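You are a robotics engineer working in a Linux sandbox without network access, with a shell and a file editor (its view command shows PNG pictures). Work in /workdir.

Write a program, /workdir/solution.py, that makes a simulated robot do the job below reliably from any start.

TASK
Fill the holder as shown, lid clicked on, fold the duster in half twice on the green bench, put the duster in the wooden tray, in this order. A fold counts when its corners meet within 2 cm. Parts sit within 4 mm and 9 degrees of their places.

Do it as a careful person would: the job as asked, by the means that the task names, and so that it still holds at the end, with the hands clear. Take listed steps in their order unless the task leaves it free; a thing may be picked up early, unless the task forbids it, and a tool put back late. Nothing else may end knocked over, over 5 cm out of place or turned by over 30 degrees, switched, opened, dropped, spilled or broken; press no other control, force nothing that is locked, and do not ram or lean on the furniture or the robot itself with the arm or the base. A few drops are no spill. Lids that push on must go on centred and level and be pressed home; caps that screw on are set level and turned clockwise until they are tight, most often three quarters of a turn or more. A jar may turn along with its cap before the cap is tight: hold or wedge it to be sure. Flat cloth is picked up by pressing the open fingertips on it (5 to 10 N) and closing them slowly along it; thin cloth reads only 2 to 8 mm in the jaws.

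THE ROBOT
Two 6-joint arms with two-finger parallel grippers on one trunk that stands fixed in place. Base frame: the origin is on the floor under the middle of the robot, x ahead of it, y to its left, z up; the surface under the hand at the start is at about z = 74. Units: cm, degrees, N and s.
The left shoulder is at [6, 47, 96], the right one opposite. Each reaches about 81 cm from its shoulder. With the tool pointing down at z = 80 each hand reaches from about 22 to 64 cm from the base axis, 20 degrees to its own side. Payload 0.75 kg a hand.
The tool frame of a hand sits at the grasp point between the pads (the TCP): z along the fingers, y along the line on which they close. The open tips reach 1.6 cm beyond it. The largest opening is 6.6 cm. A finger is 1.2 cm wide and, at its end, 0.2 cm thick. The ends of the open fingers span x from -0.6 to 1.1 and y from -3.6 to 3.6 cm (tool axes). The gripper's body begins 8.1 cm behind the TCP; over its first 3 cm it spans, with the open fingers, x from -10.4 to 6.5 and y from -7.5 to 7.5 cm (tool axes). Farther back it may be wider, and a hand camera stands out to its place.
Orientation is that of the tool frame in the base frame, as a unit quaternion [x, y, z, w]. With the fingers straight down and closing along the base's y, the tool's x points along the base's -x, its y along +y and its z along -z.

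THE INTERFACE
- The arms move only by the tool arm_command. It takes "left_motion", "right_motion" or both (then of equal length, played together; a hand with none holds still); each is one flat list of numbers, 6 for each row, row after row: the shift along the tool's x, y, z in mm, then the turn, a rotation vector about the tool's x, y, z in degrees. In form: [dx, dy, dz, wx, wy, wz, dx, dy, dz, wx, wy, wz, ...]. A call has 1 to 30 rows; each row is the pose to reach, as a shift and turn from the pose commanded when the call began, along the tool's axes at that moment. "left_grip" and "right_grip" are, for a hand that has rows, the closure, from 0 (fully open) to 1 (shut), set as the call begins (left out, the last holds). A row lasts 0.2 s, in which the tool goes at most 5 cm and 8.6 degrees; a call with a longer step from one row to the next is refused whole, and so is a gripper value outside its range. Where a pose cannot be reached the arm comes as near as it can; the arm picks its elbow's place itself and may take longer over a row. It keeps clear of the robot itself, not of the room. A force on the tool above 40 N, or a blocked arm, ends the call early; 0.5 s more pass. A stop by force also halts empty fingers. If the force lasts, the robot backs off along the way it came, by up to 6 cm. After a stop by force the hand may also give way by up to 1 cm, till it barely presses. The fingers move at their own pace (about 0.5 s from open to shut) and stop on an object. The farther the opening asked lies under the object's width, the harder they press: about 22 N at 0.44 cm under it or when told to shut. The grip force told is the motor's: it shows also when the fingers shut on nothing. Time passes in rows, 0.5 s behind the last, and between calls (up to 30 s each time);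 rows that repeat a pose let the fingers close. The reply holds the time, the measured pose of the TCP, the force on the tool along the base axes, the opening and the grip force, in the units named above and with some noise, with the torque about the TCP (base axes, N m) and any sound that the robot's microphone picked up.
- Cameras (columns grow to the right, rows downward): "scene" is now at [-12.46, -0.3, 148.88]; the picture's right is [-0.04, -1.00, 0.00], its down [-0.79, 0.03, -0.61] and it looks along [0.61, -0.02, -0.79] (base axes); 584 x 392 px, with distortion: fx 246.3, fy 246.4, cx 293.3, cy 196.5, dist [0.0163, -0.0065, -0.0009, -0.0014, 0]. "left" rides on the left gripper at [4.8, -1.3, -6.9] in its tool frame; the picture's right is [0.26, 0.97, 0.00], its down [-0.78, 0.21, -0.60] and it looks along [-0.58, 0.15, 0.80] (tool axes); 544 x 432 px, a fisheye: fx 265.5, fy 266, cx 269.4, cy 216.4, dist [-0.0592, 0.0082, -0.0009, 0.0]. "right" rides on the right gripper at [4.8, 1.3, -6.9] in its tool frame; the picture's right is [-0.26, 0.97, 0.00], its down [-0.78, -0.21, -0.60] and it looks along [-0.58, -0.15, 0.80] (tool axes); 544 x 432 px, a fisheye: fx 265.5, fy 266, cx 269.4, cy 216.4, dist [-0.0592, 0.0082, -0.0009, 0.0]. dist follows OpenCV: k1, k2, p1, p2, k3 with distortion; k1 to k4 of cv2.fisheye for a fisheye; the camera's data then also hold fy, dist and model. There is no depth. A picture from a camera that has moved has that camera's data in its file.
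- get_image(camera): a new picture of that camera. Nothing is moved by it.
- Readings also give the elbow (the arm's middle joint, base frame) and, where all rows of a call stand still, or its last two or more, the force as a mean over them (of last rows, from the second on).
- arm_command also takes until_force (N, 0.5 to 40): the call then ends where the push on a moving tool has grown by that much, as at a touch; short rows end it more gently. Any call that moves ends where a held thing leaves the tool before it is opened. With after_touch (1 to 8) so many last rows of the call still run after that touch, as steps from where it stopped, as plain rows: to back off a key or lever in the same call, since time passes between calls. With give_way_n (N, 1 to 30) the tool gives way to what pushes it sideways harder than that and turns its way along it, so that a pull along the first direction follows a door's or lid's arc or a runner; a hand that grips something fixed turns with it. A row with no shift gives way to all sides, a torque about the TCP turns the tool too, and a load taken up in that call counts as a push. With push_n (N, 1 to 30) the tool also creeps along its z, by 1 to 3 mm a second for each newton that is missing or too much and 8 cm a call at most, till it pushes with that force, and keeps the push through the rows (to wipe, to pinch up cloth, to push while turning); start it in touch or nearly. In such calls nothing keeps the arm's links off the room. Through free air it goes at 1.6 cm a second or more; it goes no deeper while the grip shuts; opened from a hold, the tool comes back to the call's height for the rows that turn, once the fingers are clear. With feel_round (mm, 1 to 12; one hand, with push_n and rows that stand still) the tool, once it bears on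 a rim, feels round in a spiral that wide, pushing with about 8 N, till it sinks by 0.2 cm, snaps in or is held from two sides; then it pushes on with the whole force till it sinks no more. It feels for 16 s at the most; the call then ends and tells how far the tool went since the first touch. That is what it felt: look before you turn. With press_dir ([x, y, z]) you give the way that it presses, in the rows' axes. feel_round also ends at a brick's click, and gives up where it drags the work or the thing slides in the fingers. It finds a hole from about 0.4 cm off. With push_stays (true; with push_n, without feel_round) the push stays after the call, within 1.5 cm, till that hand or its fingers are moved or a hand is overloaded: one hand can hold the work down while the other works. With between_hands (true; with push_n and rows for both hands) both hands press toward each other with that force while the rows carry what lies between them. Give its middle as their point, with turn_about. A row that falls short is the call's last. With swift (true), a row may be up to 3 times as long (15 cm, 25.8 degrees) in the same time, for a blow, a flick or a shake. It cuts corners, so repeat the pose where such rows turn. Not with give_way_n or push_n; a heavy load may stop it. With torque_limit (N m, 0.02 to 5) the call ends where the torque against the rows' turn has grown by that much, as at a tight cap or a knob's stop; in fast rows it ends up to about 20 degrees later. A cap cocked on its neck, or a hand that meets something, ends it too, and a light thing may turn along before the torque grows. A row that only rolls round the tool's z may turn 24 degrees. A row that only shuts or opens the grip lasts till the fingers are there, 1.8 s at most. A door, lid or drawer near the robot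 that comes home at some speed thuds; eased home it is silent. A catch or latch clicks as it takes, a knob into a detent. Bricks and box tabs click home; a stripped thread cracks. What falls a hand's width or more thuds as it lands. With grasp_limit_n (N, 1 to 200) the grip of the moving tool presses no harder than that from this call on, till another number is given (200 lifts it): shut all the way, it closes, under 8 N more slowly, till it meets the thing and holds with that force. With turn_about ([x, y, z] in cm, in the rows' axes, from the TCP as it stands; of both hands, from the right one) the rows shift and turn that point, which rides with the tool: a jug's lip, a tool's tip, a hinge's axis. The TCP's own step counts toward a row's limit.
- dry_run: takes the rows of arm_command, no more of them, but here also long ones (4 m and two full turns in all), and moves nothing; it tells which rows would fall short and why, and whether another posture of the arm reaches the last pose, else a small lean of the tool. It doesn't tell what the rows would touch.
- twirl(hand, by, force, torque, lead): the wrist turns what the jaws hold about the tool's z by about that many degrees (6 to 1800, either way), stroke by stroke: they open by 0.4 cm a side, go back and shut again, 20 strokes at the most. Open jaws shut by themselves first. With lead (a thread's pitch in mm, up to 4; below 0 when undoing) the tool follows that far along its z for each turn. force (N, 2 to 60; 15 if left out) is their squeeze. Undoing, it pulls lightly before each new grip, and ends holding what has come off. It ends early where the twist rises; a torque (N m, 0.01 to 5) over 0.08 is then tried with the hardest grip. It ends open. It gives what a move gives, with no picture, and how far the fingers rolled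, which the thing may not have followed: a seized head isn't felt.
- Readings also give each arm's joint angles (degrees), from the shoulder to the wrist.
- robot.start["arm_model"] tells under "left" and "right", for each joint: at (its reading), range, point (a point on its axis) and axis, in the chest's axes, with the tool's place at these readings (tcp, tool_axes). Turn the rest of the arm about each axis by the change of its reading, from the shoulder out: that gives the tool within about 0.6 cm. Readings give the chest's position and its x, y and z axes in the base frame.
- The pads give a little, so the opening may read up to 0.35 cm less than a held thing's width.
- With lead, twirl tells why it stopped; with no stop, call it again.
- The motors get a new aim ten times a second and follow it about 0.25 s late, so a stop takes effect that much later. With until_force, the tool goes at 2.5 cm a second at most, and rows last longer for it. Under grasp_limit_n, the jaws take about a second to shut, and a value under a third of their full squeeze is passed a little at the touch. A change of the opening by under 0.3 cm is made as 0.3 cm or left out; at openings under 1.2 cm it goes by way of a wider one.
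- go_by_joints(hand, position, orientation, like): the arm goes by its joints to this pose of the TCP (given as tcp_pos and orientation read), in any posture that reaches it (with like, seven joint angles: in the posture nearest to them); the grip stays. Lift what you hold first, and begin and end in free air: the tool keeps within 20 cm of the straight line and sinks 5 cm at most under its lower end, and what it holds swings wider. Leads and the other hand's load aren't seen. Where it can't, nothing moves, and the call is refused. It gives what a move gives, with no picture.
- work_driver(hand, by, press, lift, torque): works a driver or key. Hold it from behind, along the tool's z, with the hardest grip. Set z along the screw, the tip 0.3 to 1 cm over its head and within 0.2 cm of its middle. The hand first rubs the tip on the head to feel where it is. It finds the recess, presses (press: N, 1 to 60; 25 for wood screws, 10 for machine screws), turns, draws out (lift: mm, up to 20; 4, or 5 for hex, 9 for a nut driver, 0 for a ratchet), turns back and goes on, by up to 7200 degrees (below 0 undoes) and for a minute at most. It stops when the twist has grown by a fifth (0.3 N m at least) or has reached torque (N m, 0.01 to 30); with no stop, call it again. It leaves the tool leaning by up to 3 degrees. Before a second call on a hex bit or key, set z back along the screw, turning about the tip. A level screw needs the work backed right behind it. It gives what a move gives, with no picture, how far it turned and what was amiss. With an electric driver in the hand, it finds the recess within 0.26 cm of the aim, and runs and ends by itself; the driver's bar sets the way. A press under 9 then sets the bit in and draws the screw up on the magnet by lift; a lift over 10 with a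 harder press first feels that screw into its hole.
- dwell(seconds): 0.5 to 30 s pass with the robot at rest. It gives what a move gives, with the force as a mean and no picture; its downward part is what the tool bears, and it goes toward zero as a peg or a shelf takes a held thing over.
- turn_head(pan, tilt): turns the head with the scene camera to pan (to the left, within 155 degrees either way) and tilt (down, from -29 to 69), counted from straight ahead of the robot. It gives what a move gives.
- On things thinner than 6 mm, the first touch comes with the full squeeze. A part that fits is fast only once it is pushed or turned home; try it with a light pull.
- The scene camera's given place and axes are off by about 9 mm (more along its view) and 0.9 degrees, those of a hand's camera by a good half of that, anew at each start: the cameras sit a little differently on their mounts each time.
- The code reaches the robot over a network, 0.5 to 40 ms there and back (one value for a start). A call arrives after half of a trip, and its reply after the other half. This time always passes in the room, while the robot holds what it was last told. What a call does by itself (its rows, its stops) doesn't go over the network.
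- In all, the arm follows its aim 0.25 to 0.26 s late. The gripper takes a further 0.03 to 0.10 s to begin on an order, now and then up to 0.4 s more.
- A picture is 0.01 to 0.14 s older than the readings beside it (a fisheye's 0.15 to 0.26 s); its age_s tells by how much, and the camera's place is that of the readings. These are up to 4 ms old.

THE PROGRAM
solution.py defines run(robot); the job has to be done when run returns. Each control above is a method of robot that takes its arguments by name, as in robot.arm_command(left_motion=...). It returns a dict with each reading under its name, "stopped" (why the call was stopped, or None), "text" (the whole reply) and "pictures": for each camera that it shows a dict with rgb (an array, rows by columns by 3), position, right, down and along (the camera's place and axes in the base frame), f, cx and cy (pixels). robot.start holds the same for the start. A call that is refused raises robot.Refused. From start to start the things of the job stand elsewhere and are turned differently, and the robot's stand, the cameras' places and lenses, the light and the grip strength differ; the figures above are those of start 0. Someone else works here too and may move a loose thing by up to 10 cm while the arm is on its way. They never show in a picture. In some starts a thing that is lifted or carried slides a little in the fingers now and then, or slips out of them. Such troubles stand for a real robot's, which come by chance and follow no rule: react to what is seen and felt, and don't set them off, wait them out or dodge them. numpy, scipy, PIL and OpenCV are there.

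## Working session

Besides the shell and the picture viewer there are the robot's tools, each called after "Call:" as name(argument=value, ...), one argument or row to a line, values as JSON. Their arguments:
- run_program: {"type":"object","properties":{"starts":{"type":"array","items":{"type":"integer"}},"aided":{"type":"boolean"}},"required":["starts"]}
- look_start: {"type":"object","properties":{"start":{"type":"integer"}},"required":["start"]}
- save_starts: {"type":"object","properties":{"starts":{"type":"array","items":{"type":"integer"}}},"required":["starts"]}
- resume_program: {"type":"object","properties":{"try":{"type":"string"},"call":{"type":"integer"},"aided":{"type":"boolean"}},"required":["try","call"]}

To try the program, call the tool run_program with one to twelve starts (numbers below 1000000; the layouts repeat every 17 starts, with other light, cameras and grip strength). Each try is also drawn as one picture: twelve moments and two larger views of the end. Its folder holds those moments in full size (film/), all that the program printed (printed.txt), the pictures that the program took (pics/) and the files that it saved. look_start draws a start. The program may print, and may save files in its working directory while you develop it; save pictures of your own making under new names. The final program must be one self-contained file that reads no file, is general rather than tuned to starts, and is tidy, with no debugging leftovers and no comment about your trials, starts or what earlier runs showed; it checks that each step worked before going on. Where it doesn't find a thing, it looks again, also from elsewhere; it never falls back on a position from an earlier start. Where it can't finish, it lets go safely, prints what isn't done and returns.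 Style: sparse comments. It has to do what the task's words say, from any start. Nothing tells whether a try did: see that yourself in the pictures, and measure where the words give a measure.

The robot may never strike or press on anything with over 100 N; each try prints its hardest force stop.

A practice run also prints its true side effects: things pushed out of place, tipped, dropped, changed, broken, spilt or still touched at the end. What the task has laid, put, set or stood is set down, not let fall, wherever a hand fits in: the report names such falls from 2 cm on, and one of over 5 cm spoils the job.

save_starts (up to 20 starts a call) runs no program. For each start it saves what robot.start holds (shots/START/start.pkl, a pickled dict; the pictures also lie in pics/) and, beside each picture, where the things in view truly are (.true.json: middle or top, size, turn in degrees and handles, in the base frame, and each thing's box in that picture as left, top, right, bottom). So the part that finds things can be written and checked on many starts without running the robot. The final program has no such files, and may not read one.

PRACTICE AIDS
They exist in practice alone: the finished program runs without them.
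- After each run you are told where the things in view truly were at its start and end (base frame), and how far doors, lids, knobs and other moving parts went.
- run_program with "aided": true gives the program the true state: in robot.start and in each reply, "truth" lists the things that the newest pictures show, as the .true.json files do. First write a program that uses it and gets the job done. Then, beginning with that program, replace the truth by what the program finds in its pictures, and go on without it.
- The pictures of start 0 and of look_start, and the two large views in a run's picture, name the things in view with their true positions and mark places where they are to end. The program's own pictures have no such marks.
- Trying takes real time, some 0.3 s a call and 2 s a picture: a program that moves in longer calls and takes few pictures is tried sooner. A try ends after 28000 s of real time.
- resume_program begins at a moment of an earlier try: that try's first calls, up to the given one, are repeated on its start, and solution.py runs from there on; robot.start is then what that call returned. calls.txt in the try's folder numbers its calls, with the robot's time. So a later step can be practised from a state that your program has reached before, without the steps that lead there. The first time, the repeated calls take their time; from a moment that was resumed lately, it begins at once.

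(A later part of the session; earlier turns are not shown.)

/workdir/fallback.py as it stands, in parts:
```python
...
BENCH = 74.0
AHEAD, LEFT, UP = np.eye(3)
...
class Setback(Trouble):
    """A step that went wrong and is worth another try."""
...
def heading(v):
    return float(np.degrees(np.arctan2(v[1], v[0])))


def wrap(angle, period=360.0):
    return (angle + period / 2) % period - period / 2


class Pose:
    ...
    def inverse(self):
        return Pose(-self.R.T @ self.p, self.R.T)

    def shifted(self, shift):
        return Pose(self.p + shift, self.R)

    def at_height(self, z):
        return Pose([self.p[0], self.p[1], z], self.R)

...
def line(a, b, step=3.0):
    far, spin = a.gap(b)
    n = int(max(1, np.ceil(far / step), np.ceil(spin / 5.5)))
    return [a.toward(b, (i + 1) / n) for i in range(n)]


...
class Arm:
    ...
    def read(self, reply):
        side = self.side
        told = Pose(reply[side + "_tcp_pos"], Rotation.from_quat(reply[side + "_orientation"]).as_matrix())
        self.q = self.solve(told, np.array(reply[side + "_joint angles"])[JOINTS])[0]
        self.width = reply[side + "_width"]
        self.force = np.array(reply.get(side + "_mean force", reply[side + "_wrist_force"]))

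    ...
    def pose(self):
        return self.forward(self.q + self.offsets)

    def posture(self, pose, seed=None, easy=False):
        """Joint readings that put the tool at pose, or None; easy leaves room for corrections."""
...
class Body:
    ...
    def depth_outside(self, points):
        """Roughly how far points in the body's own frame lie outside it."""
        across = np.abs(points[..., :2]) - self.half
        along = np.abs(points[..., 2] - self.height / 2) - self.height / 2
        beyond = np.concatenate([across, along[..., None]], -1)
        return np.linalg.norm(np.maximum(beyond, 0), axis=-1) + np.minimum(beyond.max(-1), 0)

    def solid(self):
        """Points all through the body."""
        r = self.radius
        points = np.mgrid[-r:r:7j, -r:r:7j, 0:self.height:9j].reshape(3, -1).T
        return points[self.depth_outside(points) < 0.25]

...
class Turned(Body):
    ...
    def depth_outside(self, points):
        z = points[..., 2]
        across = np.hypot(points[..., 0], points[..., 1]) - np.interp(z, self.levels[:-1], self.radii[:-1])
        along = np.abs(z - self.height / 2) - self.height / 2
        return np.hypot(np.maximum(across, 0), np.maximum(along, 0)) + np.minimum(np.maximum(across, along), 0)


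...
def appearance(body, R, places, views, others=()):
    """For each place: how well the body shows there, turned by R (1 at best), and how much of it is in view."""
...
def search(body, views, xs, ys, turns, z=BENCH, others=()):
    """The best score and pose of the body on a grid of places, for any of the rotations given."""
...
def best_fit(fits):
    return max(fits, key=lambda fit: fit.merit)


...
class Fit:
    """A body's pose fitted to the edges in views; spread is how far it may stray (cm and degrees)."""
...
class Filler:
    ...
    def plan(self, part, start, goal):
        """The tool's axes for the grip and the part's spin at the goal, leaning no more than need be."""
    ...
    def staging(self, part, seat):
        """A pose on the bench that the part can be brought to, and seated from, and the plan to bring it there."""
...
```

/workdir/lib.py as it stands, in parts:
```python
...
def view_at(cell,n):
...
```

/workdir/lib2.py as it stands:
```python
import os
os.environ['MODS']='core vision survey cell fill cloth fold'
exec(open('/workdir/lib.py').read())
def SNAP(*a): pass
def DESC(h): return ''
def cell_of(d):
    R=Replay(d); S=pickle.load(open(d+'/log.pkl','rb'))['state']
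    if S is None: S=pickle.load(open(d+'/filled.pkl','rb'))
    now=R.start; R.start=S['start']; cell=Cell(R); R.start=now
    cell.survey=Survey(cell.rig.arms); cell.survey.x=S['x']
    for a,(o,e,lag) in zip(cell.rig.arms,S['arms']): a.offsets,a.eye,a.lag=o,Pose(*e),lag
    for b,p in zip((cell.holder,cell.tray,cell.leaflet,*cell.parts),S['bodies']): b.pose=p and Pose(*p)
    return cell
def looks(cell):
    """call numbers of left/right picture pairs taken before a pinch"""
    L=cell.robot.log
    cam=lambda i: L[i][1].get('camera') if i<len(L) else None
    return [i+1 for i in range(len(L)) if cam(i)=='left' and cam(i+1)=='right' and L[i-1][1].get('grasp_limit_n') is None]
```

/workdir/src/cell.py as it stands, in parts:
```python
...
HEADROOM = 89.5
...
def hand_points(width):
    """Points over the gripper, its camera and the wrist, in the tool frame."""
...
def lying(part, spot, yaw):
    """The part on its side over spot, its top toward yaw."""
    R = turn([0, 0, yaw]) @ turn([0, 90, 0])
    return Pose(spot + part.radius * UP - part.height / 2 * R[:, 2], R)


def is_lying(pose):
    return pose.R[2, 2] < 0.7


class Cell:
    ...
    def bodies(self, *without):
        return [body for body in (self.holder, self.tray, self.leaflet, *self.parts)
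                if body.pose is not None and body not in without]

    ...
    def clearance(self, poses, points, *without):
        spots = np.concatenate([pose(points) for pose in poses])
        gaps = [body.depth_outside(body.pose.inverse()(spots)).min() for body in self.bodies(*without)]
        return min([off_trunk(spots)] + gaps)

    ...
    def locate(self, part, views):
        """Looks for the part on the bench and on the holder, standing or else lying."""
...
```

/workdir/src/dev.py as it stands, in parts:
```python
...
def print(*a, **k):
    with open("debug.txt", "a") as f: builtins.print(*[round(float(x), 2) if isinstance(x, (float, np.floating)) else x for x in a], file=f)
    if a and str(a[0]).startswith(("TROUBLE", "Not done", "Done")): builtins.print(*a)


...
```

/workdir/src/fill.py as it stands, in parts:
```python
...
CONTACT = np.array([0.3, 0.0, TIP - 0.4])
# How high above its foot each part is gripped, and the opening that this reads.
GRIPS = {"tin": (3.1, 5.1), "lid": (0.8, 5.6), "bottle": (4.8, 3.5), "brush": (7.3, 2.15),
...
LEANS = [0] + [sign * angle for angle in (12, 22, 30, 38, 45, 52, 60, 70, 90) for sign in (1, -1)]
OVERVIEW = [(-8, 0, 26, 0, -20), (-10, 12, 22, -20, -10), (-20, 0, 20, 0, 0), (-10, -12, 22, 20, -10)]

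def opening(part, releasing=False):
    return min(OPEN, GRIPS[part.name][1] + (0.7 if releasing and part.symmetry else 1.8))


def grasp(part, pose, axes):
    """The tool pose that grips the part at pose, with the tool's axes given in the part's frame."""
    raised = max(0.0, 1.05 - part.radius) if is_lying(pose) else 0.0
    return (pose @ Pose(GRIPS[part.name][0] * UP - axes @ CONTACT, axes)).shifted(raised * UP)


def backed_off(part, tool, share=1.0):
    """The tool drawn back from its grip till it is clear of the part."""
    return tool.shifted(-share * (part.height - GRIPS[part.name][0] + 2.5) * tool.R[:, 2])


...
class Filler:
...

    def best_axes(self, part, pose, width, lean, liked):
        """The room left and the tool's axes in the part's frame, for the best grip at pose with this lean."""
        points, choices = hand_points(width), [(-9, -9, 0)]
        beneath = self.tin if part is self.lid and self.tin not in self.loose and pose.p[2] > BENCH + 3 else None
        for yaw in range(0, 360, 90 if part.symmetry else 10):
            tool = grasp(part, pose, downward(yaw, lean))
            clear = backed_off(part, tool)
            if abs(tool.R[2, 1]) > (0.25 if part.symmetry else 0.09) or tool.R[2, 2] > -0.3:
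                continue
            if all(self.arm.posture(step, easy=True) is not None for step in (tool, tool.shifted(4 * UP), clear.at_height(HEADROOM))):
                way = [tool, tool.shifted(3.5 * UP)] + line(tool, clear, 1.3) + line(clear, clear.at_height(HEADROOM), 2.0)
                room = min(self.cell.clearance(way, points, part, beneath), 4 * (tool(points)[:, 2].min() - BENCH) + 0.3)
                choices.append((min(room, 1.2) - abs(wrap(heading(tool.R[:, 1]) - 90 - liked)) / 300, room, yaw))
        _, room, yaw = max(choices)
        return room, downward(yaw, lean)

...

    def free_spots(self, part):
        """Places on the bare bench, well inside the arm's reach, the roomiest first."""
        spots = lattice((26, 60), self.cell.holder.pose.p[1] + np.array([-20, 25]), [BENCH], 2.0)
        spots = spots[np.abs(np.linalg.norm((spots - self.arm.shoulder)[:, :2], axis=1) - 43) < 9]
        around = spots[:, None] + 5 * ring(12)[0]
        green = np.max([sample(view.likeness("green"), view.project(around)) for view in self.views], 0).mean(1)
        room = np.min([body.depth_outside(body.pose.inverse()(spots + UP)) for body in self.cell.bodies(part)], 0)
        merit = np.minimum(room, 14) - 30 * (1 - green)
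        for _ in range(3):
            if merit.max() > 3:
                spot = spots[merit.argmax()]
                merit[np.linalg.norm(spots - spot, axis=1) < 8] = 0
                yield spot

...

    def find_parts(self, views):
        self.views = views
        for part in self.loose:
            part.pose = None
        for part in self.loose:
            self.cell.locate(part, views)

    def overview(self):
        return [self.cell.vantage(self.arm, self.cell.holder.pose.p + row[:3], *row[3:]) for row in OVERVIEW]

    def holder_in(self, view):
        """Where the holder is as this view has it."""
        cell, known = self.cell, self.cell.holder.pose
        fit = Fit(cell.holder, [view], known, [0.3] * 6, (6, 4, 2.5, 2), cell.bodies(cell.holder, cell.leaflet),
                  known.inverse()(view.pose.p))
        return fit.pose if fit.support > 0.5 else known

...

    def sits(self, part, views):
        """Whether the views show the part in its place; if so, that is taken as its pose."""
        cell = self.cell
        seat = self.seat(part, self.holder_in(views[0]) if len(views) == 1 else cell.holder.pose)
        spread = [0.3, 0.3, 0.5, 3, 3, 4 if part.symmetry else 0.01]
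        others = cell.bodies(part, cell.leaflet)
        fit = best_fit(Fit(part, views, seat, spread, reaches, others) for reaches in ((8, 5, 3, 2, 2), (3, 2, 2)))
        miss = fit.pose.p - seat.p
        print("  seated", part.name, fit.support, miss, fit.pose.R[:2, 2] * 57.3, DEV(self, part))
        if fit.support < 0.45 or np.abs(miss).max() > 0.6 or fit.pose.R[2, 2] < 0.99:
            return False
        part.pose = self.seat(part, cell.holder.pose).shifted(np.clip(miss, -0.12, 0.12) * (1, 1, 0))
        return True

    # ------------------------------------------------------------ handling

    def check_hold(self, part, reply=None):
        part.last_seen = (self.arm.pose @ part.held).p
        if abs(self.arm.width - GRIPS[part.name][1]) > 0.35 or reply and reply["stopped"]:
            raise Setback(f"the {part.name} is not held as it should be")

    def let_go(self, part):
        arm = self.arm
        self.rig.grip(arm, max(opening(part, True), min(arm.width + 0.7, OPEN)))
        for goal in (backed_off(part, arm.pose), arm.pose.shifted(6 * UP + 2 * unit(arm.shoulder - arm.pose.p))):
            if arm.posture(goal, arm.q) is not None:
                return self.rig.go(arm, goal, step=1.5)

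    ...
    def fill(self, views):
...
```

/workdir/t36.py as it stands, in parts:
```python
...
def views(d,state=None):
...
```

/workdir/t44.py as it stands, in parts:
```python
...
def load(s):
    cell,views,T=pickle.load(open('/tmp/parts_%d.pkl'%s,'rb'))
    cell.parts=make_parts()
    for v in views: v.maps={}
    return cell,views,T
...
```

```bash
cd /workdir; for s in 34 35; do echo == $s; grep -vE "^ +(off|refine|plan|review|measure|refit|width)" runs/055_start$s/debug.txt | cut -c1-170 | tail -n +6 | head -44; done
```

```text
== 34
tin # 38
  SETBACK the parts no longer stand where they stood # 43 6.6
tin # 54
   #74 "stopped in row 14 (left hand): touch 
  seated tin 0.91 [-0.08 -0.01  0.01] [-0.28  0.66] #78 true [-0.1  0.   1. ] tilt 0
lid # 78
   #106 {'the left tool went since the first touch': [-0.3, 0.02, -0.09]} 
  felt [-0.03 -0.12  0.16] [-0.63  0.05  6.63]
  seated lid 0.84 [ 0.   -0.05  0.36] [-0.07 -0.19] #110 true [-0.1  0.1  4.4] tilt 0
   #113 "stopped in row 12 (left hand): touch 
   #114 {'heard': 'snap'} snap
  pushed 14 [-6.71  1.2  12.08] [ 0.32 -0.09 -0.  ] #114 true [0.2 0.  4.2] tilt 1
bottle # 115
   #135 "stopped in row 18 (left hand): touch 
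  seated bottle 0.88 [ 0.1  -0.05 -0.1 ] [-0.33  0.71] #139 true [0.1 0.  1. ] tilt 0
brush # 139
   #161 "stopped in row 10 (left hand): touch 
   #162 {'the left tool went since the first touch': [-0.41, 0.07, -0.28]} 
  felt [-0.2  -0.03  0.78] [-0.32  0.27  6.32]
   #172 "stopped in row 15 (left hand): touch 
   #173 {'the left tool went since the first touch': [-0.44, 0.01, -0.38]} 
  felt [ 0.04 -0.12  0.12] [ 0.15 -0.3   6.39]
  seated brush 0.7 [-0.09  0.2  -0.11] [-0.63 -0.31] #177 true [-0.1  0.1  1. ] tilt 0
dark stick # 177
   #195 'stopped in row 6 (left hand): the held thing left the tool 
  SETBACK the dark stick is not held as it should be # 195 0.0
dark stick # 206
  SETBACK there is no room for the hand at the dark stick # 206 6.6
dark stick # 215
  SETBACK there is no room for the hand at the dark stick # 215 6.6
dark stick # 224
  SETBACK there is no room for the hand at the dark stick # 224 6.6
dark stick # 233
  SETBACK there is no room for the hand at the dark stick # 233 6.6
dark stick # 242
  SETBACK there is no room for the hand at the dark stick # 242 6.6
dark stick # 251
  SETBACK there is no room for the hand at the dark stick # 251 6.6
dark stick # 260
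  SETBACK there is no room for the hand at the dark stick # 260 6.6
TROUBLE there is no room for the hand at the dark stick
time 1417.13
264 outline [[31.5, 14.2], [30.8, -19.5], [65.2, -20.8], [66.0, 13.2]] area 1202 ext 34.5 33.9
    true [[31.6,14.1],[31.5,-20.2],[65.7,-21.0],[65.8,13.4]] top 74.4 w 6.6 6.6 pairs 34.2 all 48.9
== 35
tin # 36
   #56 "stopped in row 17 (left hand): touch 
  seated tin 0.98 [-0.07  0.    0.05] [-0.2   1.18] #60 true [-0.1  0.1  1. ] tilt 0
lid # 60
  seated lid 0.84 [ 0.03 -0.02  0.39] [ 0.22 -0.14] #89 true [-0.1  0.1  4.4] tilt 0
   #95 "stopped in row 12 (left hand): touch 
   #96 {'heard': 'snap'} snap
  pushed 14 [-4.79  1.09 11.11] [ 0.64 -0.05  0.13] #96 true [0.2 0.  4.2] tilt 1
bottle # 97
   #122 "stopped in row 17 (left hand): touch 
  seated bottle 0.93 [ 0.11 -0.09  0.05] [-0.51  0.48] #126 true [ 0.1 -0.1  1. ] tilt 0
brush # 126
   #156 "stopped in row 14 (left hand): touch 
  seated brush 0.67 [-0.05  0.2  -0.06] [-0.42 -0.79] #160 true [-0.1  0.1  1. ] tilt 0
dark stick # 160
   #179 "stopped in row 13 (left hand): touch 
  seated dark stick 0.9 [ 0.02 -0.02  0.05] [0.09 0.11] #183 true [0.1 0.  1. ] tilt 0
pale stick # 183
   #197 'stopped in row 10 (left hand): the held thing left the tool 
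  SETBACK the pale stick is not held as it should be # 197 0.0
pale stick # 208
  staging [34.   17.52 74.  ] [0. 0. 1.]
  SETBACK the parts no longer stand where they stood # 216 3.25
pale stick # 228
  SETBACK there is no room for the hand at the pale stick # 228 6.55
pale stick # 237
  SETBACK there is no room for the hand at the pale stick # 237 6.55
pale stick # 246
  SETBACK there is no room for the hand at the pale stick # 246 6.55
pale stick # 255
  SETBACK there is no room for the hand at the pale stick # 255 6.55
pale stick # 264
  SETBACK there is no room for the hand at the pale stick # 264 6.55
pale stick # 273
  SETBACK there is no room for the hand at the pale stick # 273 6.55
TROUBLE there is no room for the hand at the pale stick
time 1365.81
277 outline [[37.2, 12.0], [38.2, -21.5], [72.5, -21.2], [71.8, 12.0]] area 1194 ext 34.4 33.4
    true [[37.5,12.7],[38.3,-21.7],[72.4,-21.5],[71.6,12.8]] top 74.2 w 6.55 6.59 pairs 34.1 all 48.9
landings [array([32.5, -5.5]), array([32.5, -4. ]), array([32.5, -7. ])]
plan [0. 0. 0.] [32.5 -5.5 74. ] [(92, -10), (92, 0)]
  left ends [37.62  9.06 71.99  9.96] 34.38 rim [54.74 12.  ]
  right ends [ 72.37 -18.43  38.25 -19.32] 34.14 rim [ 55.4  -22.34]
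   bear 0 [0.02 0.08 0.26] tilt -0.09 F [-2.37  1.65  7.4 ]
```

```bash
cd /workdir; for d in runs/054_* runs/055_* runs/119_*; do echo "$d: $(grep -E "SETBACK|TROUBLE" $d/debug.txt $d/printed.txt 2>/dev/null| grep -v duster | sed 's/.*SETBACK //; s/ # .*//; s/.*TROUBLE/T:/' | uniq -c | tr -s ' ' | tr '\n' ';' | cut -c1-300) $(grep -m1 '^time' $d/debug.txt 2>/dev/null)"; done; ls runs/055_start34; cat runs/055_start34/printed.txt | tail -5; ls -la --time-style=full-iso src/fill.py src/cell.py runs/055_start34/film.png runs/059_start38/film.png
```

```text
runs/054_start0:  time 90.21
runs/054_start12:  time 102.23
runs/054_start14:  time 99.03
runs/054_start3:  2 T: the right hand has no clear way to [33.8 13.9 92. ]; time 49.33
runs/054_start4:  time 97.27
runs/054_start9:  time 94.94
runs/055_start34:  1 the parts no longer stand where they stood; 1 the dark stick is not held as it should be; 7 there is no room for the hand at the dark stick; 2 T: there is no room for the hand at the dark stick; time 1417.13
runs/055_start35:  1 the pale stick is not held as it should be; 1 the parts no longer stand where they stood; 6 there is no room for the hand at the pale stick; 2 T: there is no room for the hand at the pale stick; time 1365.81
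runs/055_start36:  1 the parts no longer stand where they stood; time 1193.67
runs/055_start37:  1 the parts no longer stand where they stood; time 1163.77
runs/055_start38:  time 1224.58
runs/055_start39:  2 the parts no longer stand where they stood; 
runs/055_start41:  time 674.63
runs/055_start42:  1 the parts no longer stand where they stood; time 681.45
runs/055_start44:  1 the lid is not held as it should be; time 1230.39
runs/055_start47:  time 669.14
runs/119_start51:  
calls.txt
debug.txt
f1.pkl
filled.pkl
film
film.png
log.pkl
pics
printed.txt
solution.py
TROUBLE there is no room for the hand at the dark stick
state filled.pkl 262
state f1.pkl 288
TROUBLE the folded duster lies where the hands can't fold it again
-rw-r--r-- 1 agent agent 1396560 1970-01-01 00:00:00.000000000 +0000 runs/055_start34/film.png
-rw-r--r-- 1 agent agent  940794 1970-01-01 00:00:00.000000000 +0000 runs/059_start38/film.png
-rw-r--r-- 1 agent agent   12712 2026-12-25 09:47:41.119719738 +0000 src/cell.py
-rw-r--r-- 1 agent agent   14492 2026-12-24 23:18:27.697705839 +0000 src/fill.py
```

```bash
cd /workdir; grep -A14 "SETBACK the dark stick is not held" runs/055_start34/debug.txt | cut -c1-150; grep -A28 "SETBACK the pale stick is not held" runs/055_start35/debug.txt | cut -c1-150; python - <<'E'
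import pickle,numpy as np,cv2
ims=[]
for d,ns in (('055_start34',(194,199,201,203,205)),('055_start35',(196,201,203,215,222))):
    L=pickle.load(open('/workdir/runs/%s/log.pkl'%d,'rb'))['log']
    idx=[i for i,(n,kw,r) in enumerate(L) if n=='get_image' and i>=ns[0]-1]
    pick=[idx[0],idx[2],idx[4]] if '34' in d else [idx[0],idx[2],idx[5]]
    row=[]
    for i in pick:
        im=np.ascontiguousarray(L[i][2]['pictures']['left']['rgb'][...,::-1]); cv2.putText(im,str(i+1),(3,14),0,.5,(255,255,0),1); row.append(im)
        print(d,i+1,[(t['name'],t.get('centre'),t.get('tilt'),t.get('yaw')) for t in L[i][2].get('truth',[]) if 'stick' in t['name']])
    ims.append(np.hstack(row))
    i=ns[0]; print([ (round(r['t'],1),r['left_tcp_pos'],r['left_width']) for n,kw,r in L[i-2:i+1] if n=='arm_command'])
cv2.imwrite('/workdir/pics/a.png',np.vstack(ims))
E
```

```text
  SETBACK the dark stick is not held as it should be # 195 0.0
  refine dark stick 0.49 0.34 102 [51.93 20.27 76.44] 2.14
  refine dark stick 0.4 0.21 201 [51.39 24.09 76.43] -0.59
  refine dark stick 0.37 0.16 173 [22.98 37.8  74.09] 0.0
  refine dark stick 0.86 0.97 266 [31.27 26.4  74.89] [-1.   -0.06  0.01]
  refine dark stick 0.86 0.97 266 [31.27 26.4  74.89] [-1.   -0.06  0.01]
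  refine dark stick 0.85 0.97 264 [25.08 26.05 74.93] [ 1.    0.06 -0.01]
  refine pale stick 0.86 0.89 178 [43.27 42.61 74.08] -13.99
dark stick # 206
  SETBACK there is no room for the hand at the dark stick # 206 6.6
  refine dark stick 0.49 0.34 102 [52.03 20.27 76.41] 1.48
  refine dark stick 0.42 0.2 194 [51.39 24.07 76.47] -0.23
  refine dark stick 0.41 0.24 216 [51.36 29.55 76.51] 0.39
  refine dark stick 0.86 0.98 266 [31.29 26.38 74.82] [-1.   -0.06  0.  ]
  refine dark stick 0.85 0.98 264 [25.1  26.03 74.85] [ 1.    0.06 -0.01]
  SETBACK the pale stick is not held as it should be # 197 0.0
  refine pale stick 0.42 0.14 216 [28.49 51.1  74.02] -0.76
  refine pale stick 0.4 0.13 187 [28.4  32.06 73.96] 0.01
  refine pale stick 0.39 0.11 216 [28.42 36.66 73.98] -0.16
  refine pale stick 0.89 0.94 257 [49.72 26.06 74.9 ] [-0.63  0.77 -0.  ]
  refine pale stick 0.89 0.94 257 [45.79 30.86 74.89] [ 0.63 -0.77  0.  ]
  refine pale stick 0.89 0.94 257 [49.71 26.06 74.91] [-0.63  0.78 -0.  ]
pale stick # 208
  plan -38 7.3 2.31 -50.04 90.0
  plan 10 0.53 7.15 -0.0 -0.0
  staging [34.   17.52 74.  ] [0. 0. 1.]
  refine pale stick 0.78 1.0 45 [50.04 25.94 74.9 ] [-0.63  0.77 -0.  ]
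  refine pale stick -0.93 0.12 72 [50.53 25.37 74.9 ] [-0.64  0.77 -0.  ]
  SETBACK the parts no longer stand where they stood # 216 3.25
  refine pale stick 0.42 0.13 191 [28.41 31.9  74.04] -0.18
  refine pale stick 0.41 0.17 216 [28.48 52.55 74.08] -0.74
  refine pale stick 0.41 0.13 216 [28.47 48.71 74.07] -0.91
  refine pale stick 0.9 0.83 254 [47.85 18.19 74.95] [-0.63  0.77  0.01]
  refine pale stick 0.9 0.84 255 [43.92 22.99 75.  ] [ 0.63 -0.77 -0.01]
  refine pale stick 0.9 0.83 255 [43.92 22.99 75.  ] [ 0.63 -0.77 -0.01]
pale stick # 228
  SETBACK there is no room for the hand at the pale stick # 228 6.55
  refine pale stick 0.42 0.15 216 [28.45 51.11 74.11] -0.73
  refine pale stick 0.4 0.12 192 [28.38 32.08 74.07] -0.1
  refine pale stick 0.4 0.13 216 [28.44 47.38 74.1 ] -0.81
  refine pale stick 0.9 0.87 257 [47.86 18.23 75.  ] [-0.64  0.77  0.02]
  refine pale stick 0.9 0.87 258 [43.92 23.01 75.12] [ 0.64 -0.77 -0.02]
  refine pale stick 0.9 0.87 258 [43.92 23.01 75.12] [ 0.64 -0.77 -0.02]
pale stick # 237
055_start34 194 [('pale filler stick', [43.6, 42.2, 77.1], 0, 76.0), ('dark filler stick', [29.3, 27.3, 78.7], 0, -91.0)]
055_start34 202 [('pale filler stick', [43.6, 42.2, 77.1], 0, 76.0), ('dark filler stick', [28.5, 25.8, 74.8], 90, -87.0)]
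055_start34 206 [('pale filler stick', [43.6, 42.2, 77.1], 0, 76.0), ('dark filler stick', [28.5, 25.8, 74.8], 90, -87.0)]
[(424.9, [29.3, 27.09, 82.34], 1.51), (427.6, [37.99, 22.96, 83.56], 0.0)]
055_start35 196 [('pale filler stick', [43.3, 31.1, 78.5], 0, -120.0), ('dark filler stick', [62.2, 16.6, 78.1], 0, -89.0)]
055_start35 204 [('pale filler stick', [47.7, 28.6, 74.8], 90, -141.0), ('dark filler stick', [62.2, 16.6, 78.1], 0, -89.0)]
055_start35 212 [('pale filler stick', [47.7, 28.6, 74.8], 90, -141.0), ('dark filler stick', [62.2, 16.6, 78.1], 0, -89.0)]
[(379.8, [43.58, 31.39, 82.06], 1.51), (383.8, [53.33, 22.95, 86.54], 0.0)]
```

View /workdir/pics/a.png

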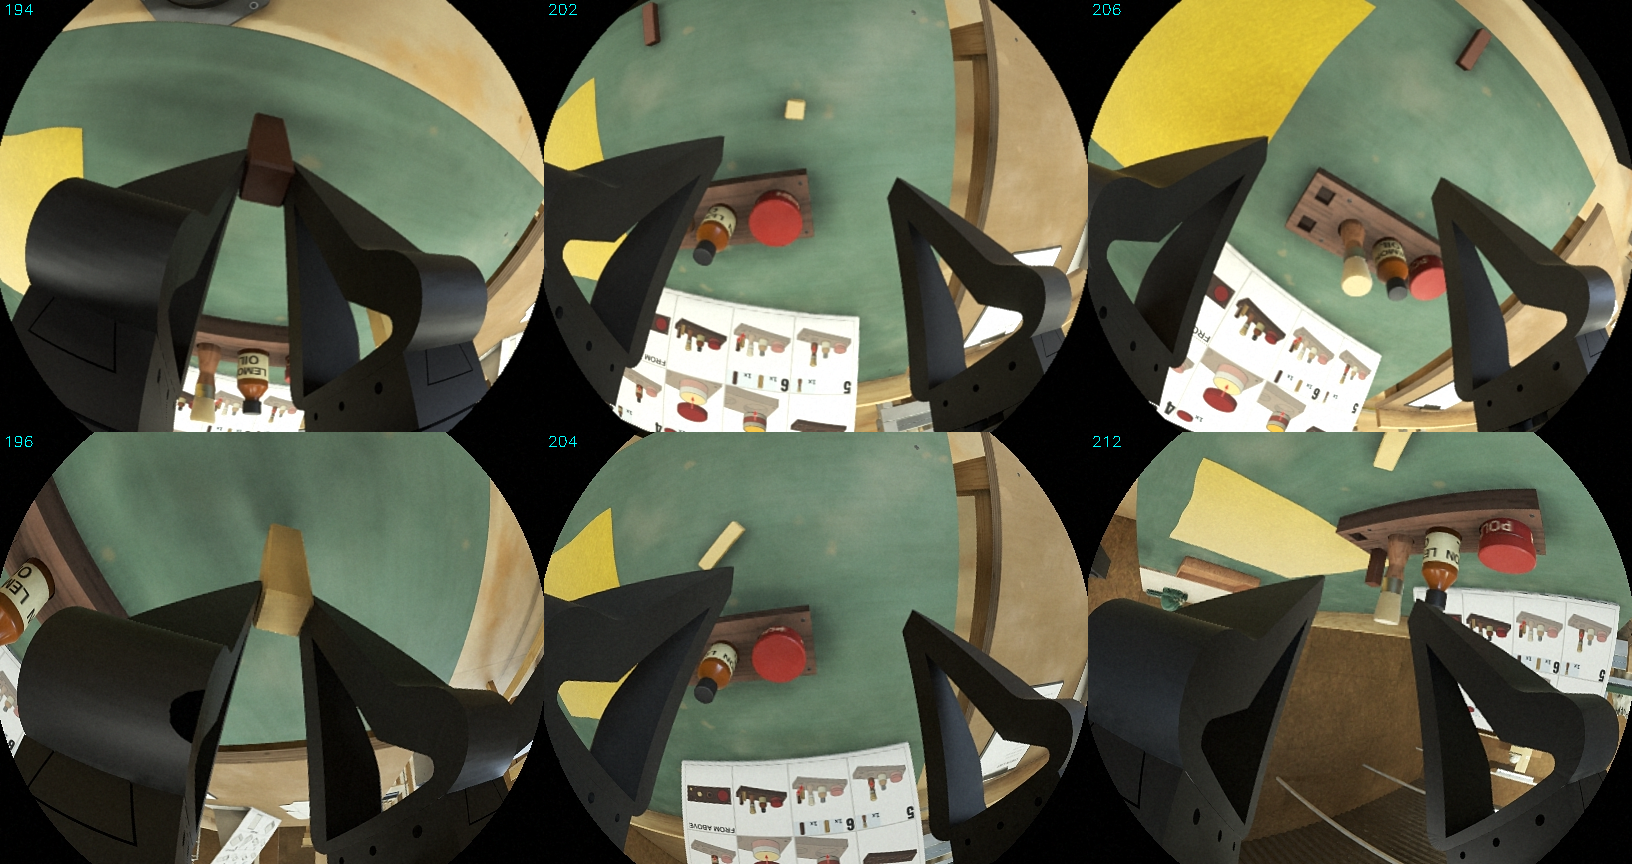

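```bash
cd /workdir; cat lib.py | head -60; cat > t75.py <<'E'
import sys,time
exec(open('/workdir/lib2.py').read())
import builtins
def DEV(*a): return ''
d=sys.argv[1]; name=sys.argv[2]; N=int(sys.argv[3])
cell=cell_of(d); L=cell.robot.log
f=Filler(cell)
idx=[i+1 for i in range(len(L)) if L[i][0]=='get_image' and L[i][1]['camera']=='left']
f.views=[view_at(cell,n,cell.rig.left) for n in idx[:4]]
part=[p for p in cell.parts if p.name==name][0]
k=cell.parts.index(part)
for p in cell.parts[:k]: p.pose=f.seat(p,cell.holder.pose)
for p in cell.parts[k+1:]: p.pose=None
f.loose=[part]
rng=np.random.default_rng(0); H=cell.holder.pose.p
print=lambda *a,**k:None
ok=0
for i in range(N):
    while True:
        spot=np.array([rng.uniform(H[0]-28,H[0]+2),H[1]+rng.uniform(-16,14),BENCH]); yaw=rng.uniform(0,360)
        part.pose=lying(part,spot,yaw)
        if spot[0]>24 and cell.holder.depth_outside(cell.holder.pose.inverse()(part.pose(part.solid()))).min()>0.1: break
    t=time.time(); start=part.pose; steps=[]
    try:
        for _ in range(4):
            seat=f.seat(part,cell.holder.pose,True)
            if not is_lying(part.pose) and f.plan(part,part.pose,seat): steps.append('seat'); ok+=1; break
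            goal,(axes,spin)=f.staging(part,seat); steps.append('%s(%d)'%('lie' if is_lying(goal) else 'up',np.degrees(np.arcsin(-axes[2,0])))); part.pose=goal@spin
    except Setback as e: steps.append('FAIL')
    builtins.print((spot-H)[:2].round(0),round(yaw),steps,'%.1fs'%(time.time()-t))
builtins.print(ok,N,H)
E
grep -n "def view_at" -A8 lib.py; timeout 500 python t75.py runs/055_start34 "dark stick" 12
```

```text
import pickle,json,sys,os
for f in os.environ.get('MODS','core vision survey cell fill').split():
    exec(compile(open(f'/workdir/src/{f}.py').read(),f'/workdir/src/{f}.py','exec'))
np.set_printoptions(precision=2,suppress=True,linewidth=200)
def draw(view,bodies,sc=2,box=None,gamma=.8):
    im=cv2.resize((255*(view.lens['rgb']/255.)**gamma).astype(np.uint8),None,fx=sc,fy=sc,interpolation=2)
    cv2.drawContours(im,cv2.findContours(cv2.resize(view.free,None,fx=sc,fy=sc,interpolation=0),1,1)[0],-1,(255,0,255),1)
    for b,pose in bodies:
        l,px,ac,w,n=match_edges(b,pose,view,2,[])
        for u in view.project(pose(b.contour(pose.inverse()(view.pose.p))[:,:3]))*sc+(sc-1)/2: cv2.circle(im,(int(u[0]*16),int(u[1]*16)),10,(0,255,255),-1,16,4)
    if box: im=im[int(box[1]*sc):int(box[3]*sc),int(box[0]*sc):int(box[2]*sc)]
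    return im
def sheet(ims,cols,name='pics/a.png'):
    ims=list(ims)
    while len(ims)%cols: ims.append(ims[0]*0)
    cv2.imwrite(name,np.vstack([np.hstack(ims[i:i+cols]) for i in range(0,len(ims),cols)])[:,:,::-1])
def truth(s):
    T={}
    for c in ['scene','left','right']:
        for t in json.load(open(f'/workdir/shots/{s%17}/pics/000_{c}.true.json'))['things']: T[t['name']+('_top' if 'top' in t else '')]=t
    return T
NAMES={'tin':'polish tin','lid':'red lid','bottle':'lemon oil bottle','brush':'round wax brush','pale stick':'pale filler stick','dark stick':'dark filler stick'}
class Replay:
    class Refused(Exception): pass
    def __init__(s,d):
        L=pickle.load(open(d+'/log.pkl','rb'));s.start=L['start'];s.log=L['log'];s.n=0;s.truth={};s.extra=L.get('extra')
    def __getattr__(s,name):
        def f(**kw):
            nm,k,r=s.log[s.n];s.n+=1;assert nm==name,(nm,name,s.n);return r
        return f
def DEV(*a): return ''
def view_at(cell,n):
    log=cell.robot.log
    r=next(log[i][2] for i in range(n-1,-1,-1) if 'left_tcp_pos' in log[i][2])
    for a in cell.rig.arms:
        a.q=np.array(r[a.side+'_joint angles'])[JOINTS];a.read(r)
    (c,p),=log[n-1][2]['pictures'].items()
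    v=View(p,None if c=='scene' else getattr(cell.rig,c))
    if c=='scene': v.pose=cell.survey.head_pose(v)
    return v
def truth_at(cell,n):
    T={}
    for r in [cell.robot.start]+[l[2] for l in cell.robot.log[:n]]:
        for t in r.get('truth') or []: T[t['name']+('_top' if 'top' in t else '')]=t
    return T
32:def view_at(cell,n):
33-    log=cell.robot.log
34-    r=next(log[i][2] for i in range(n-1,-1,-1) if 'left_tcp_pos' in log[i][2])
35-    for a in cell.rig.arms:
36-        a.q=np.array(r[a.side+'_joint angles'])[JOINTS];a.read(r)
37-    (c,p),=log[n-1][2]['pictures'].items()
38-    v=View(p,None if c=='scene' else getattr(cell.rig,c))
39-    if c=='scene': v.pose=cell.survey.head_pose(v)
40-    return vTraceback (most recent call last):
  File "/workdir/t75.py", line 9, in <module>
    f.views=[view_at(cell,n,cell.rig.left) for n in idx[:4]]
             ~~~~~~~^^^^^^^^^^^^^^^^^^^^^^
TypeError: view_at() takes 2 positional arguments but 3 were given
```

```bash
cd /workdir; sed -i 's/view_at(cell,n,cell.rig.left)/view_at(cell,n)/' t75.py; timeout 550 python t75.py runs/055_start34 "dark stick" 12; python -c "
exec(open('/workdir/lib2.py').read())
c=cell_of('runs/055_start34'); a=c.rig.left; print(a.limits, a.shoulder, a.span, a.points, a.axes, a.wrist)"
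```

```text
[-9. -8.] 15 ['FAIL'] 2.2s
[-28.   8.] 329 ['up(45)', 'seat'] 0.3s
[-10.   6.] 196 ['up(52)', 'seat'] 0.5s
[ -2. -15.] 263 ['lie(90)', 'up(45)', 'seat'] 2.7s
[-23.  10.] 195 ['lie(90)', 'up(45)', 'seat'] 4.6s
[-19.  -3.] 10 ['up(-52)', 'seat'] 0.4s
[-24.   4.] 233 ['up(-59)', 'seat'] 0.5s
[-10.  -4.] 359 ['FAIL'] 2.3s
[-7. -4.] 49 ['FAIL'] 3.5s
[-6. -0.] 112 ['up(-38)', 'seat'] 0.4s
[-13.  11.] 336 ['lie(90)', 'up(45)', 'seat'] 2.2s
[-17.   1.] 116 ['up(45)', 'seat'] 0.4s
9 12 [54.69 31.38 74.  ]
[[-175.  175.]
 [-104.   70.]
 [   2.  178.]
 [-175.  175.]
 [-105.  126.]
 [-175.  175.]] [ 6.03 47.01 95.98] 60.58481495866403 [[  6.03  47.01  91.18]
 [  6.03  47.01  95.98]
 [ 16.52  43.97 124.55]
 [ 35.73  38.38 124.56]
 [ 45.33  35.6  124.57]
 [ 45.11  35.67 114.1 ]] [[ 0.    0.   -1.  ]
 [ 0.28  0.96  0.  ]
 [ 0.28  0.96  0.  ]
 [-0.96  0.28 -0.  ]
 [ 0.28  0.96  0.  ]
 [ 0.02 -0.01  1.  ]] [ -0.01   0.01 -19.97]
```

```bash
cd /workdir; cp src/fill.py src/fill_119.py; grep -h "seated" runs/055_start3[678]/debug.txt runs/055_start4*/debug.txt | awk '{k=$2; if ($3=="stick") {k=$2"_"$3; v=$4} else v=$3; a[k]=a[k]" "v} END {for (k in a) print k, a[k]}'; grep -h -A1 refit runs/055_*/debug.txt | grep -v "^--" | paste - - | awk '$2<0.6' | cut -c1-190 | head -30
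```

```text
tin  0.91 0.49 0.95 0.58 1.0 0.5 0.91 0.34 0.91 0.31 0.89 0.84 0.92 0.48
pale_stick  1.0 0.0 0.9 0.94 1.0 1.0 1.0 0.0 0.94 1.0 1.0 1.0 0.92 1.0
lid  0.78 0.77 0.81 0.74 0.89 0.75 0.82 0.74 1.0 0.73 0.77 0.74 0.8 0.77
dark_stick  0.94 0.0 0.92 0.93 0.86 0.96 0.87 0.0 0.8 0.88 0.96 1.0 0.88 0.0
brush  0.71 0.83 0.74 0.85 0.91 0.78 0.81 0.88 0.91 0.76 0.78 0.86 0.82 0.88
bottle  0.9 0.92 0.92 0.87 0.9 0.87 0.96 0.87 0.94 0.87 0.94 0.9 0.89 0.85
    refit 0.38 0.73 59	  measure 0.38 held [ 0.23 -0.    2.07] [-0.73 -0.18] #94 true [-15.9 -20.5   1.4] tilt 0
    refit 0.53 0.77 73	  measure 0.53 held [ 0.24 -0.05  8.49] [-0.11  0.83] #156 true [-5.5 -4.1  1.3] tilt 0
    refit 0.32 0.42 95	  measure 0.32 held [ 0.24 -0.05  8.49] [0.21 0.06] #158 true [0.  0.1 3.5] tilt 1
    refit 0.27 0.44 95	  measure 0.27 held [ 0.24 -0.05  8.49] [-0.18  0.04] #160 true [-0.1  0.   1.9] tilt 1
    refit 0.23 0.73 70	  measure 0.23 held [ 0.35 -0.17  8.58] [-1.8  -0.15] #163 true [-0.2  0.   1. ] tilt 2
    refit 0.37 0.79 75	  measure 0.37 held [ 0.86 -0.3   8.74] [-1.78  3.15] #165 true [-0.3  0.3  1.4] tilt 3
    refit 0.47 0.81 81	  measure 0.47 held [ 1.19 -0.32  8.71] [0.31 2.27] #167 true [-0.1  0.4  2. ] tilt 3
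    refit 0.27 0.74 87	  measure 0.27 held [ 0.97 -0.25  8.91] [-1.82  0.59] #174 true [-0.2  0.1  1. ] tilt 1
    refit 0.45 0.78 55	  measure 0.45 held [ 0.25 -0.04  2.08] [-0.28 -0.27] #76 true [-24.1 -13.7   1.4] tilt 0
    refit 0.42 0.9 120	  measure 0.42 held [ 0.28 -0.01  6.1 ] [ 0.41 -0.21] #115 true [-6.5 -2.8  1.1] tilt 0
    refit 0.47 1.0 53	  measure 0.47 held [1.99 0.01 6.41] [ 0.32 -0.15] #174 true [-25.8  11.7   1.5] tilt 0
    refit 0.47 0.94 68	  measure 0.47 held [0.32 0.07 4.36] [0.3  0.47] #56 true [ -6.7 -12.6   1.5] tilt 0
    refit 0.4 0.88 69	  measure 0.40 held [0.37 0.09 1.96] [0.17 1.03] #105 true [-13.7  -3.2   1.4] tilt 1
    refit 0.38 0.88 131	  measure 0.38 held [0.18 0.1  6.08] [ 0.35 -0.4 ] #131 true [-21.6  -4.1   1.3] tilt 0
    refit 0.22 1.0 54	  measure 0.22 held [2.08 0.02 6.34] [-0.23  0.66] #190 true [-13.3  22.1   1.6] tilt 1
    refit 0.27 1.0 52	  measure 0.27 held [1.32 0.07 6.55] [ 0.52 -0.04] #226 true [-10.1   4.9   1.3] tilt 0
    refit 0.53 0.87 45	  measure 0.53 held [0.04 0.24 6.69] [ 0.95 -6.18] #191 true [ 0.1 -0.2  1. ] tilt 3
    refit 0.47 0.83 46	  measure 0.47 held [0.19 0.13 6.63] [ 1.47 -3.47] #214 true [ 0.1 -0.2  1. ] tilt 3
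    refit 0.29 0.9 105	  measure 0.29 held [0.27 0.04 6.02] [-0.38  0.17] #114 true [-26.7   4.9   1.5] tilt 1
    refit 0.27 0.69 74	  measure 0.27 held [0.19 0.12 8.5 ] [ 0.42 -0.07] #141 true [-0.3 22.1  1.3] tilt 0
    refit 0.27 1.0 42	  measure 0.27 held [0.21 0.11 6.65] [ 0.59 -0.3 ] #199 true [-10.7  17.1   1.4] tilt 0
    refit 0.49 0.84 129	  measure 0.49 held [0.28 0.04 6.05] [ 0.27 -0.16] #118 true [-18.5   9.5   1.4] tilt 0
    refit 0.55 0.74 78	  measure 0.55 held [ 0.25 -0.08  8.53] [-0.56  0.49] #148 true [-5.7 22.3  1.5] tilt 1
    refit 0.58 0.83 53	  measure 0.58 held [1.58 0.16 6.51] [-5.09 -4.41] #192 true [ 0.1 -0.2  1. ] tilt 3
    refit 0.52 0.87 47	  measure 0.52 held [0.24 0.03 2.09] [-1.23 -0.75] #93 true [-25.3   1.6   1.6] tilt 0
    refit 0.44 0.72 71	  measure 0.44 held [ 0.26 -0.14  8.63] [-0.65  1.34] #153 true [-5.5  3.1  1.4] tilt 1
    refit 0.47 0.53 47	  measure 0.47 held [0.4  0.02 6.74] [-0.21 -2.76] #190 true [ 0.1 -0.2  1. ] tilt 3
    refit 0.2 1.0 46	  measure 0.20 held [ 0.31 -0.07  6.63] [-0.9   0.38] #204 true [-15.1  10.7   1.5] tilt 1
    refit 0.46 0.93 42	  measure 0.46 held [0.07 0.22 6.63] [ 2.07 -4.67] #212 true [ 0.1 -0.2  1. ] tilt 2
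    refit 0.43 0.9 69	  measure 0.43 held [0.21 0.06 1.99] [0.2  1.49] #81 true [-22.4   3.1   1.7] tilt 0
```

```bash
cd /workdir; python - <<'E'
p='src/fill.py'; s=open(p).read()
def rep(a,b,n=1):
    global s
    assert s.count(a)>=1,a
    s=s.replace(a,b)
a=s.index("# How high above"); b=s.index("OVERVIEW")
s=s[:a]+'''# The opening that a grip on each part reads, and how high above its foot it can be gripped, best first.
GRIPS = {"tin": (5.1, [3.1, 1.4]), "lid": (5.6, [0.8]), "bottle": (3.5, [4.8, 3.0, 1.2]), "brush": (2.15, [7.3, 3.6]),
         "pale stick": (1.5, [5.4, 3.1, 0.8]), "dark stick": (1.5, [5.4, 3.1, 0.8])}
LEANS = [0] + [sign * angle for angle in (12, 22, 30, 38, 45, 52, 60) for sign in (1, -1)]
ROLLS = [sign * angle for angle in (90, 70, 110, 55, 125, 40, 140) for sign in (1, -1)]
'''+s[b:]
rep("GRIPS[part.name][1] + (0.7","GRIPS[part.name][0] + (0.7")
a=s.index("def grasp("); b=s.index("def backed_off")
s=s[:a]+'''def grasp(part, pose, grip):
    """The tool's pose for a grip, given in the part's frame, on the part at pose."""
    return (pose @ grip).shifted(max(0.0, 1.05 - part.radius) * is_lying(pose) * UP)


'''+s[b:]
rep("(part.height - GRIPS[part.name][0] + 2.5)","(part.height - GRIPS[part.name][1][0] + 2.5)")
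a=s.index("    def best_axes"); b=s.index("    def free_spots")
s=s[:a]+'''    def best_grip(self, part, pose, width, level, lean, liked):
        """The room left and the tool in the part's frame, for the best grip at pose with this level and lean."""
        points, choices = hand_points(width), [(-9, -9, None)]
        beneath = self.tin if part is self.lid and self.tin not in self.loose and pose.p[2] > BENCH + 3 else None
        for axes in (downward(yaw, lean) for yaw in range(0, 360, 90 if part.symmetry else 10)):
            grip = Pose(level * UP - axes @ CONTACT, axes)
            tool = grasp(part, pose, grip)
            clear = backed_off(part, tool)
            if abs(tool.R[2, 1]) > (0.25 if part.symmetry else 0.09) or tool.R[2, 2] > -0.3:
                continue
            if all(self.arm.posture(step, easy=True) is not None for step in (tool, tool.shifted(4 * UP), clear.at_height(HEADROOM))):
                way = [tool, tool.shifted(3.5 * UP)] + line(tool, clear, 1.3) + line(clear, clear.at_height(HEADROOM), 2.0)
                room = min(self.cell.clearance(way, points, part, beneath), 4 * (tool(points)[:, 2].min() - BENCH) + 0.3)
                choices.append((min(room, 1.2) - abs(wrap(heading(tool.R[:, 1]) - 90 - liked)) / 300, room, grip))
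        return max(choices, key=lambda choice: choice[0])[1:]

    def plan(self, part, start, goal):
        """The grip and the part's spin at the goal, leaning no more than need be."""
        levels = GRIPS[part.name][1]
        best, choice = 0.1, None
        for lean, level in itertools.product(ROLLS, levels) if is_lying(goal) else itertools.product(LEANS, levels[:1]):
            room, taking = self.best_grip(part, start, opening(part), level, lean, 40)
            if room > best:
                spare, leaving = self.best_grip(part, goal, opening(part, True), level, lean, heading(self.cell.holder.pose.R[:, 1]))
                if min(room, spare + 0.4) > best:
                    best, choice = min(room, spare + 0.4), (taking, Pose(R=leaving.R @ taking.R.T))
                    print("  plan", level, lean, spare, room, heading(-(start.R @ taking.R)[:, 0]), heading(-leaving.R[:, 0]))
            if best > 0.55:
                break
        return choice

'''+s[b:]
a=s.index("    def find_parts"); b=s.index("    def overview")
s=s[:a]+'''    def find_parts(self, views):
        self.views = views
        for part in self.loose:
            part.pose = None
        for part in self.loose:
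            if part is not self.loose[0] or not (self.sits(part, views) or part.pose):
                self.cell.locate(part, views)

'''+s[b:]
a=s.index("    def sits"); b=s.index("    def let_go")
s=s[:a]+'''    def sits(self, part, views):
        """Whether the views show the part in its place; where they show it at its socket, that is taken as its pose."""
        cell = self.cell
        seat = self.seat(part, self.holder_in(views[0]) if len(views) == 1 else cell.holder.pose)
        spread = [0.3, 0.3, 0.5, 3, 3, 4 if part.symmetry else 0.01]
        others = cell.bodies(part, cell.leaflet)
        fit = best_fit(Fit(part, views, seat, spread, reaches, others) for reaches in ((8, 5, 3, 2, 2), (3, 2, 2)))
        score = appearance(part, fit.pose.R, fit.pose.p[None], views, [other for other in others if other in cell.parts[2:]])[0][0]
        miss = fit.pose.p - seat.p
        print("  seated", part.name, fit.support, score, miss, fit.pose.R[:2, 2] * 57.3, DEV(self, part))
        if fit.support < 0.45 or score < -0.3:
            return False
        home = np.abs(miss).max() < 0.6 and fit.pose.R[2, 2] > 0.99
        part.pose = self.seat(part, cell.holder.pose).shifted(np.clip(miss, -0.12, 0.12) * (1, 1, 0)) if home else fit.pose
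        return home

    # ------------------------------------------------------------ handling

    def check_hold(self, part, reply=None):
        part.last_seen = (self.arm.pose @ part.held).p
        if abs(self.arm.width - GRIPS[part.name][0]) > 0.35 or reply and reply["stopped"]:
            raise Setback(f"the {part.name} is not held as it should be")

'''+s[b:]
open(p,'w').write(s)
E
cat > t76.py <<'E'
import sys,time,re
exec(open('/workdir/lib2.py').read())
import builtins
for d in sys.argv[1:]:
    cell=cell_of(d); L=cell.robot.log; f=Filler(cell)
    T=open(d+'/debug.txt').read().split('\n')
    ev=[(re.sub(r'\s+seated ([a-z ]+) \d.*',r'\1',l),int(re.search(r'#(\d+)',l).group(1))) for l in T if l.startswith('  seated')]
    idx=[i+1 for i in range(len(L)) if L[i][0]=='get_image' and L[i][1]['camera']=='left']
    P={p.name:p for p in cell.parts}; out=[]
    print=lambda *a,**k: out.append('%s %.2f/%.2f'%(a[1][:6],a[2],a[3]))
    for p in cell.parts: p.pose=None
    first=[view_at(cell,n) for n in idx[:4]]
    f.sits(P['tin'],first); out.append('|')
    for name,n in ev[:6]:
        v=view_at(cell,n); f.sits(P[name],[v]); P[name].pose=f.seat(P[name],cell.holder.pose)
        k=cell.parts.index(P[name])
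        if k<5: f.sits(cell.parts[k+1],[v]); cell.parts[k+1].pose=None; out[-1]='(%s)'%out[-1]
    out.append('|'); n=ev[-1][1]; vs=[view_at(cell,m) for m in idx if m<=n][-4:] if len(ev)>6 else None
    if vs:
        for p in cell.parts: f.sits(p,vs)
    builtins.print(d[-7:],' '.join(out))
E
python t76.py runs/055_start3[678] runs/055_start4[1247]
```

```text
start36 tin 0.35/-1.10 | tin 0.93/0.40 (lid 0.53/-0.86) lid 0.79/0.75 (bottle 0.45/-1.17) bottle 0.90/0.14 (brush 0.28/-0.81) brush 0.71/0.43 (dark s 0.22/-0.02) dark s 0.94/0.45 (pale s 0.14/-1.42) pale s 1.00/0.12 | tin 0.81/-1.04 lid 0.77/0.46 bottle 0.92/0.20 brush 0.83/0.39 dark s 0.00/0.00 pale s 0.00/-0.35
start37 tin 0.34/-1.17 | tin 0.95/0.45 (lid 0.55/-0.76) lid 0.79/0.77 (bottle 0.57/-0.88) bottle 0.92/0.09 (brush 0.24/-0.90) brush 0.81/0.31 (dark s 0.72/0.30) dark s 0.92/0.27 (pale s 0.10/-0.87) pale s 0.90/0.22 | tin 0.41/-0.97 lid 0.76/0.44 bottle 0.87/0.10 brush 0.85/0.41 dark s 0.93/0.25 pale s 0.94/0.18
start38 tin 0.35/-1.19 | tin 0.98/0.43 (lid 0.39/-0.84) lid 0.89/0.77 (bottle 0.53/-0.85) bottle 0.89/0.09 (brush 0.24/-0.35) brush 0.91/0.31 (dark s 0.75/0.33) dark s 0.86/0.29 (pale s 0.08/-0.91) pale s 1.00/0.30 | tin 0.41/-1.05 lid 0.76/0.51 bottle 0.87/0.18 brush 0.78/0.40 dark s 0.96/0.11 pale s 1.00/0.21
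start41 tin 0.24/-1.17 | tin 0.91/0.44 (lid 0.51/-0.87) lid 0.81/0.78 (bottle 0.40/-0.96) bottle 0.96/0.12 (brush 0.23/-0.75) brush 0.81/0.31 (dark s 0.50/0.32) dark s 0.85/0.46 (pale s 0.19/-1.33) pale s 1.00/0.01 | tin 0.34/-1.04 lid 0.73/0.47 bottle 0.87/0.18 brush 0.88/0.29 dark s 0.00/0.00 pale s 0.00/0.00
start42 tin 0.30/-1.21 | tin 0.91/0.43 (lid 0.50/-0.91) lid 1.00/0.80 (bottle 0.58/-0.60) bottle 0.94/0.00 (brush 0.42/-0.70) brush 0.91/0.37 (dark s 0.74/0.29) dark s 0.82/0.29 (pale s 0.10/-1.09) pale s 0.94/0.29 | tin 0.30/-1.06 lid 0.72/0.52 bottle 0.87/0.15 brush 0.76/0.40 dark s 0.88/0.19 pale s 1.00/0.18
start44 tin 0.37/-1.15 | tin 0.89/0.43 (lid 0.39/-0.85) lid 0.85/0.71 (bottle 0.46/-1.16) bottle 0.95/0.20 (brush 0.23/-0.62) brush 0.78/0.31 (dark s 0.50/0.33) dark s 0.96/0.50 (pale s 0.19/-1.38) pale s 1.00/0.13 | tin 0.40/-0.96 lid 0.73/0.43 bottle 0.90/0.14 brush 0.86/0.40 dark s 1.00/0.07 pale s 1.00/0.16Traceback (most recent call last):
  File "/workdir/t76.py", line 5, in <module>
    cell=cell_of(d); L=cell.robot.log; f=Filler(cell)
  File "<string>", line 7, in cell_of
  File "<string>", line 26, in __init__
FileNotFoundError: [Errno 2] No such file or directory: 'runs/055_start47/log.pkl'
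```

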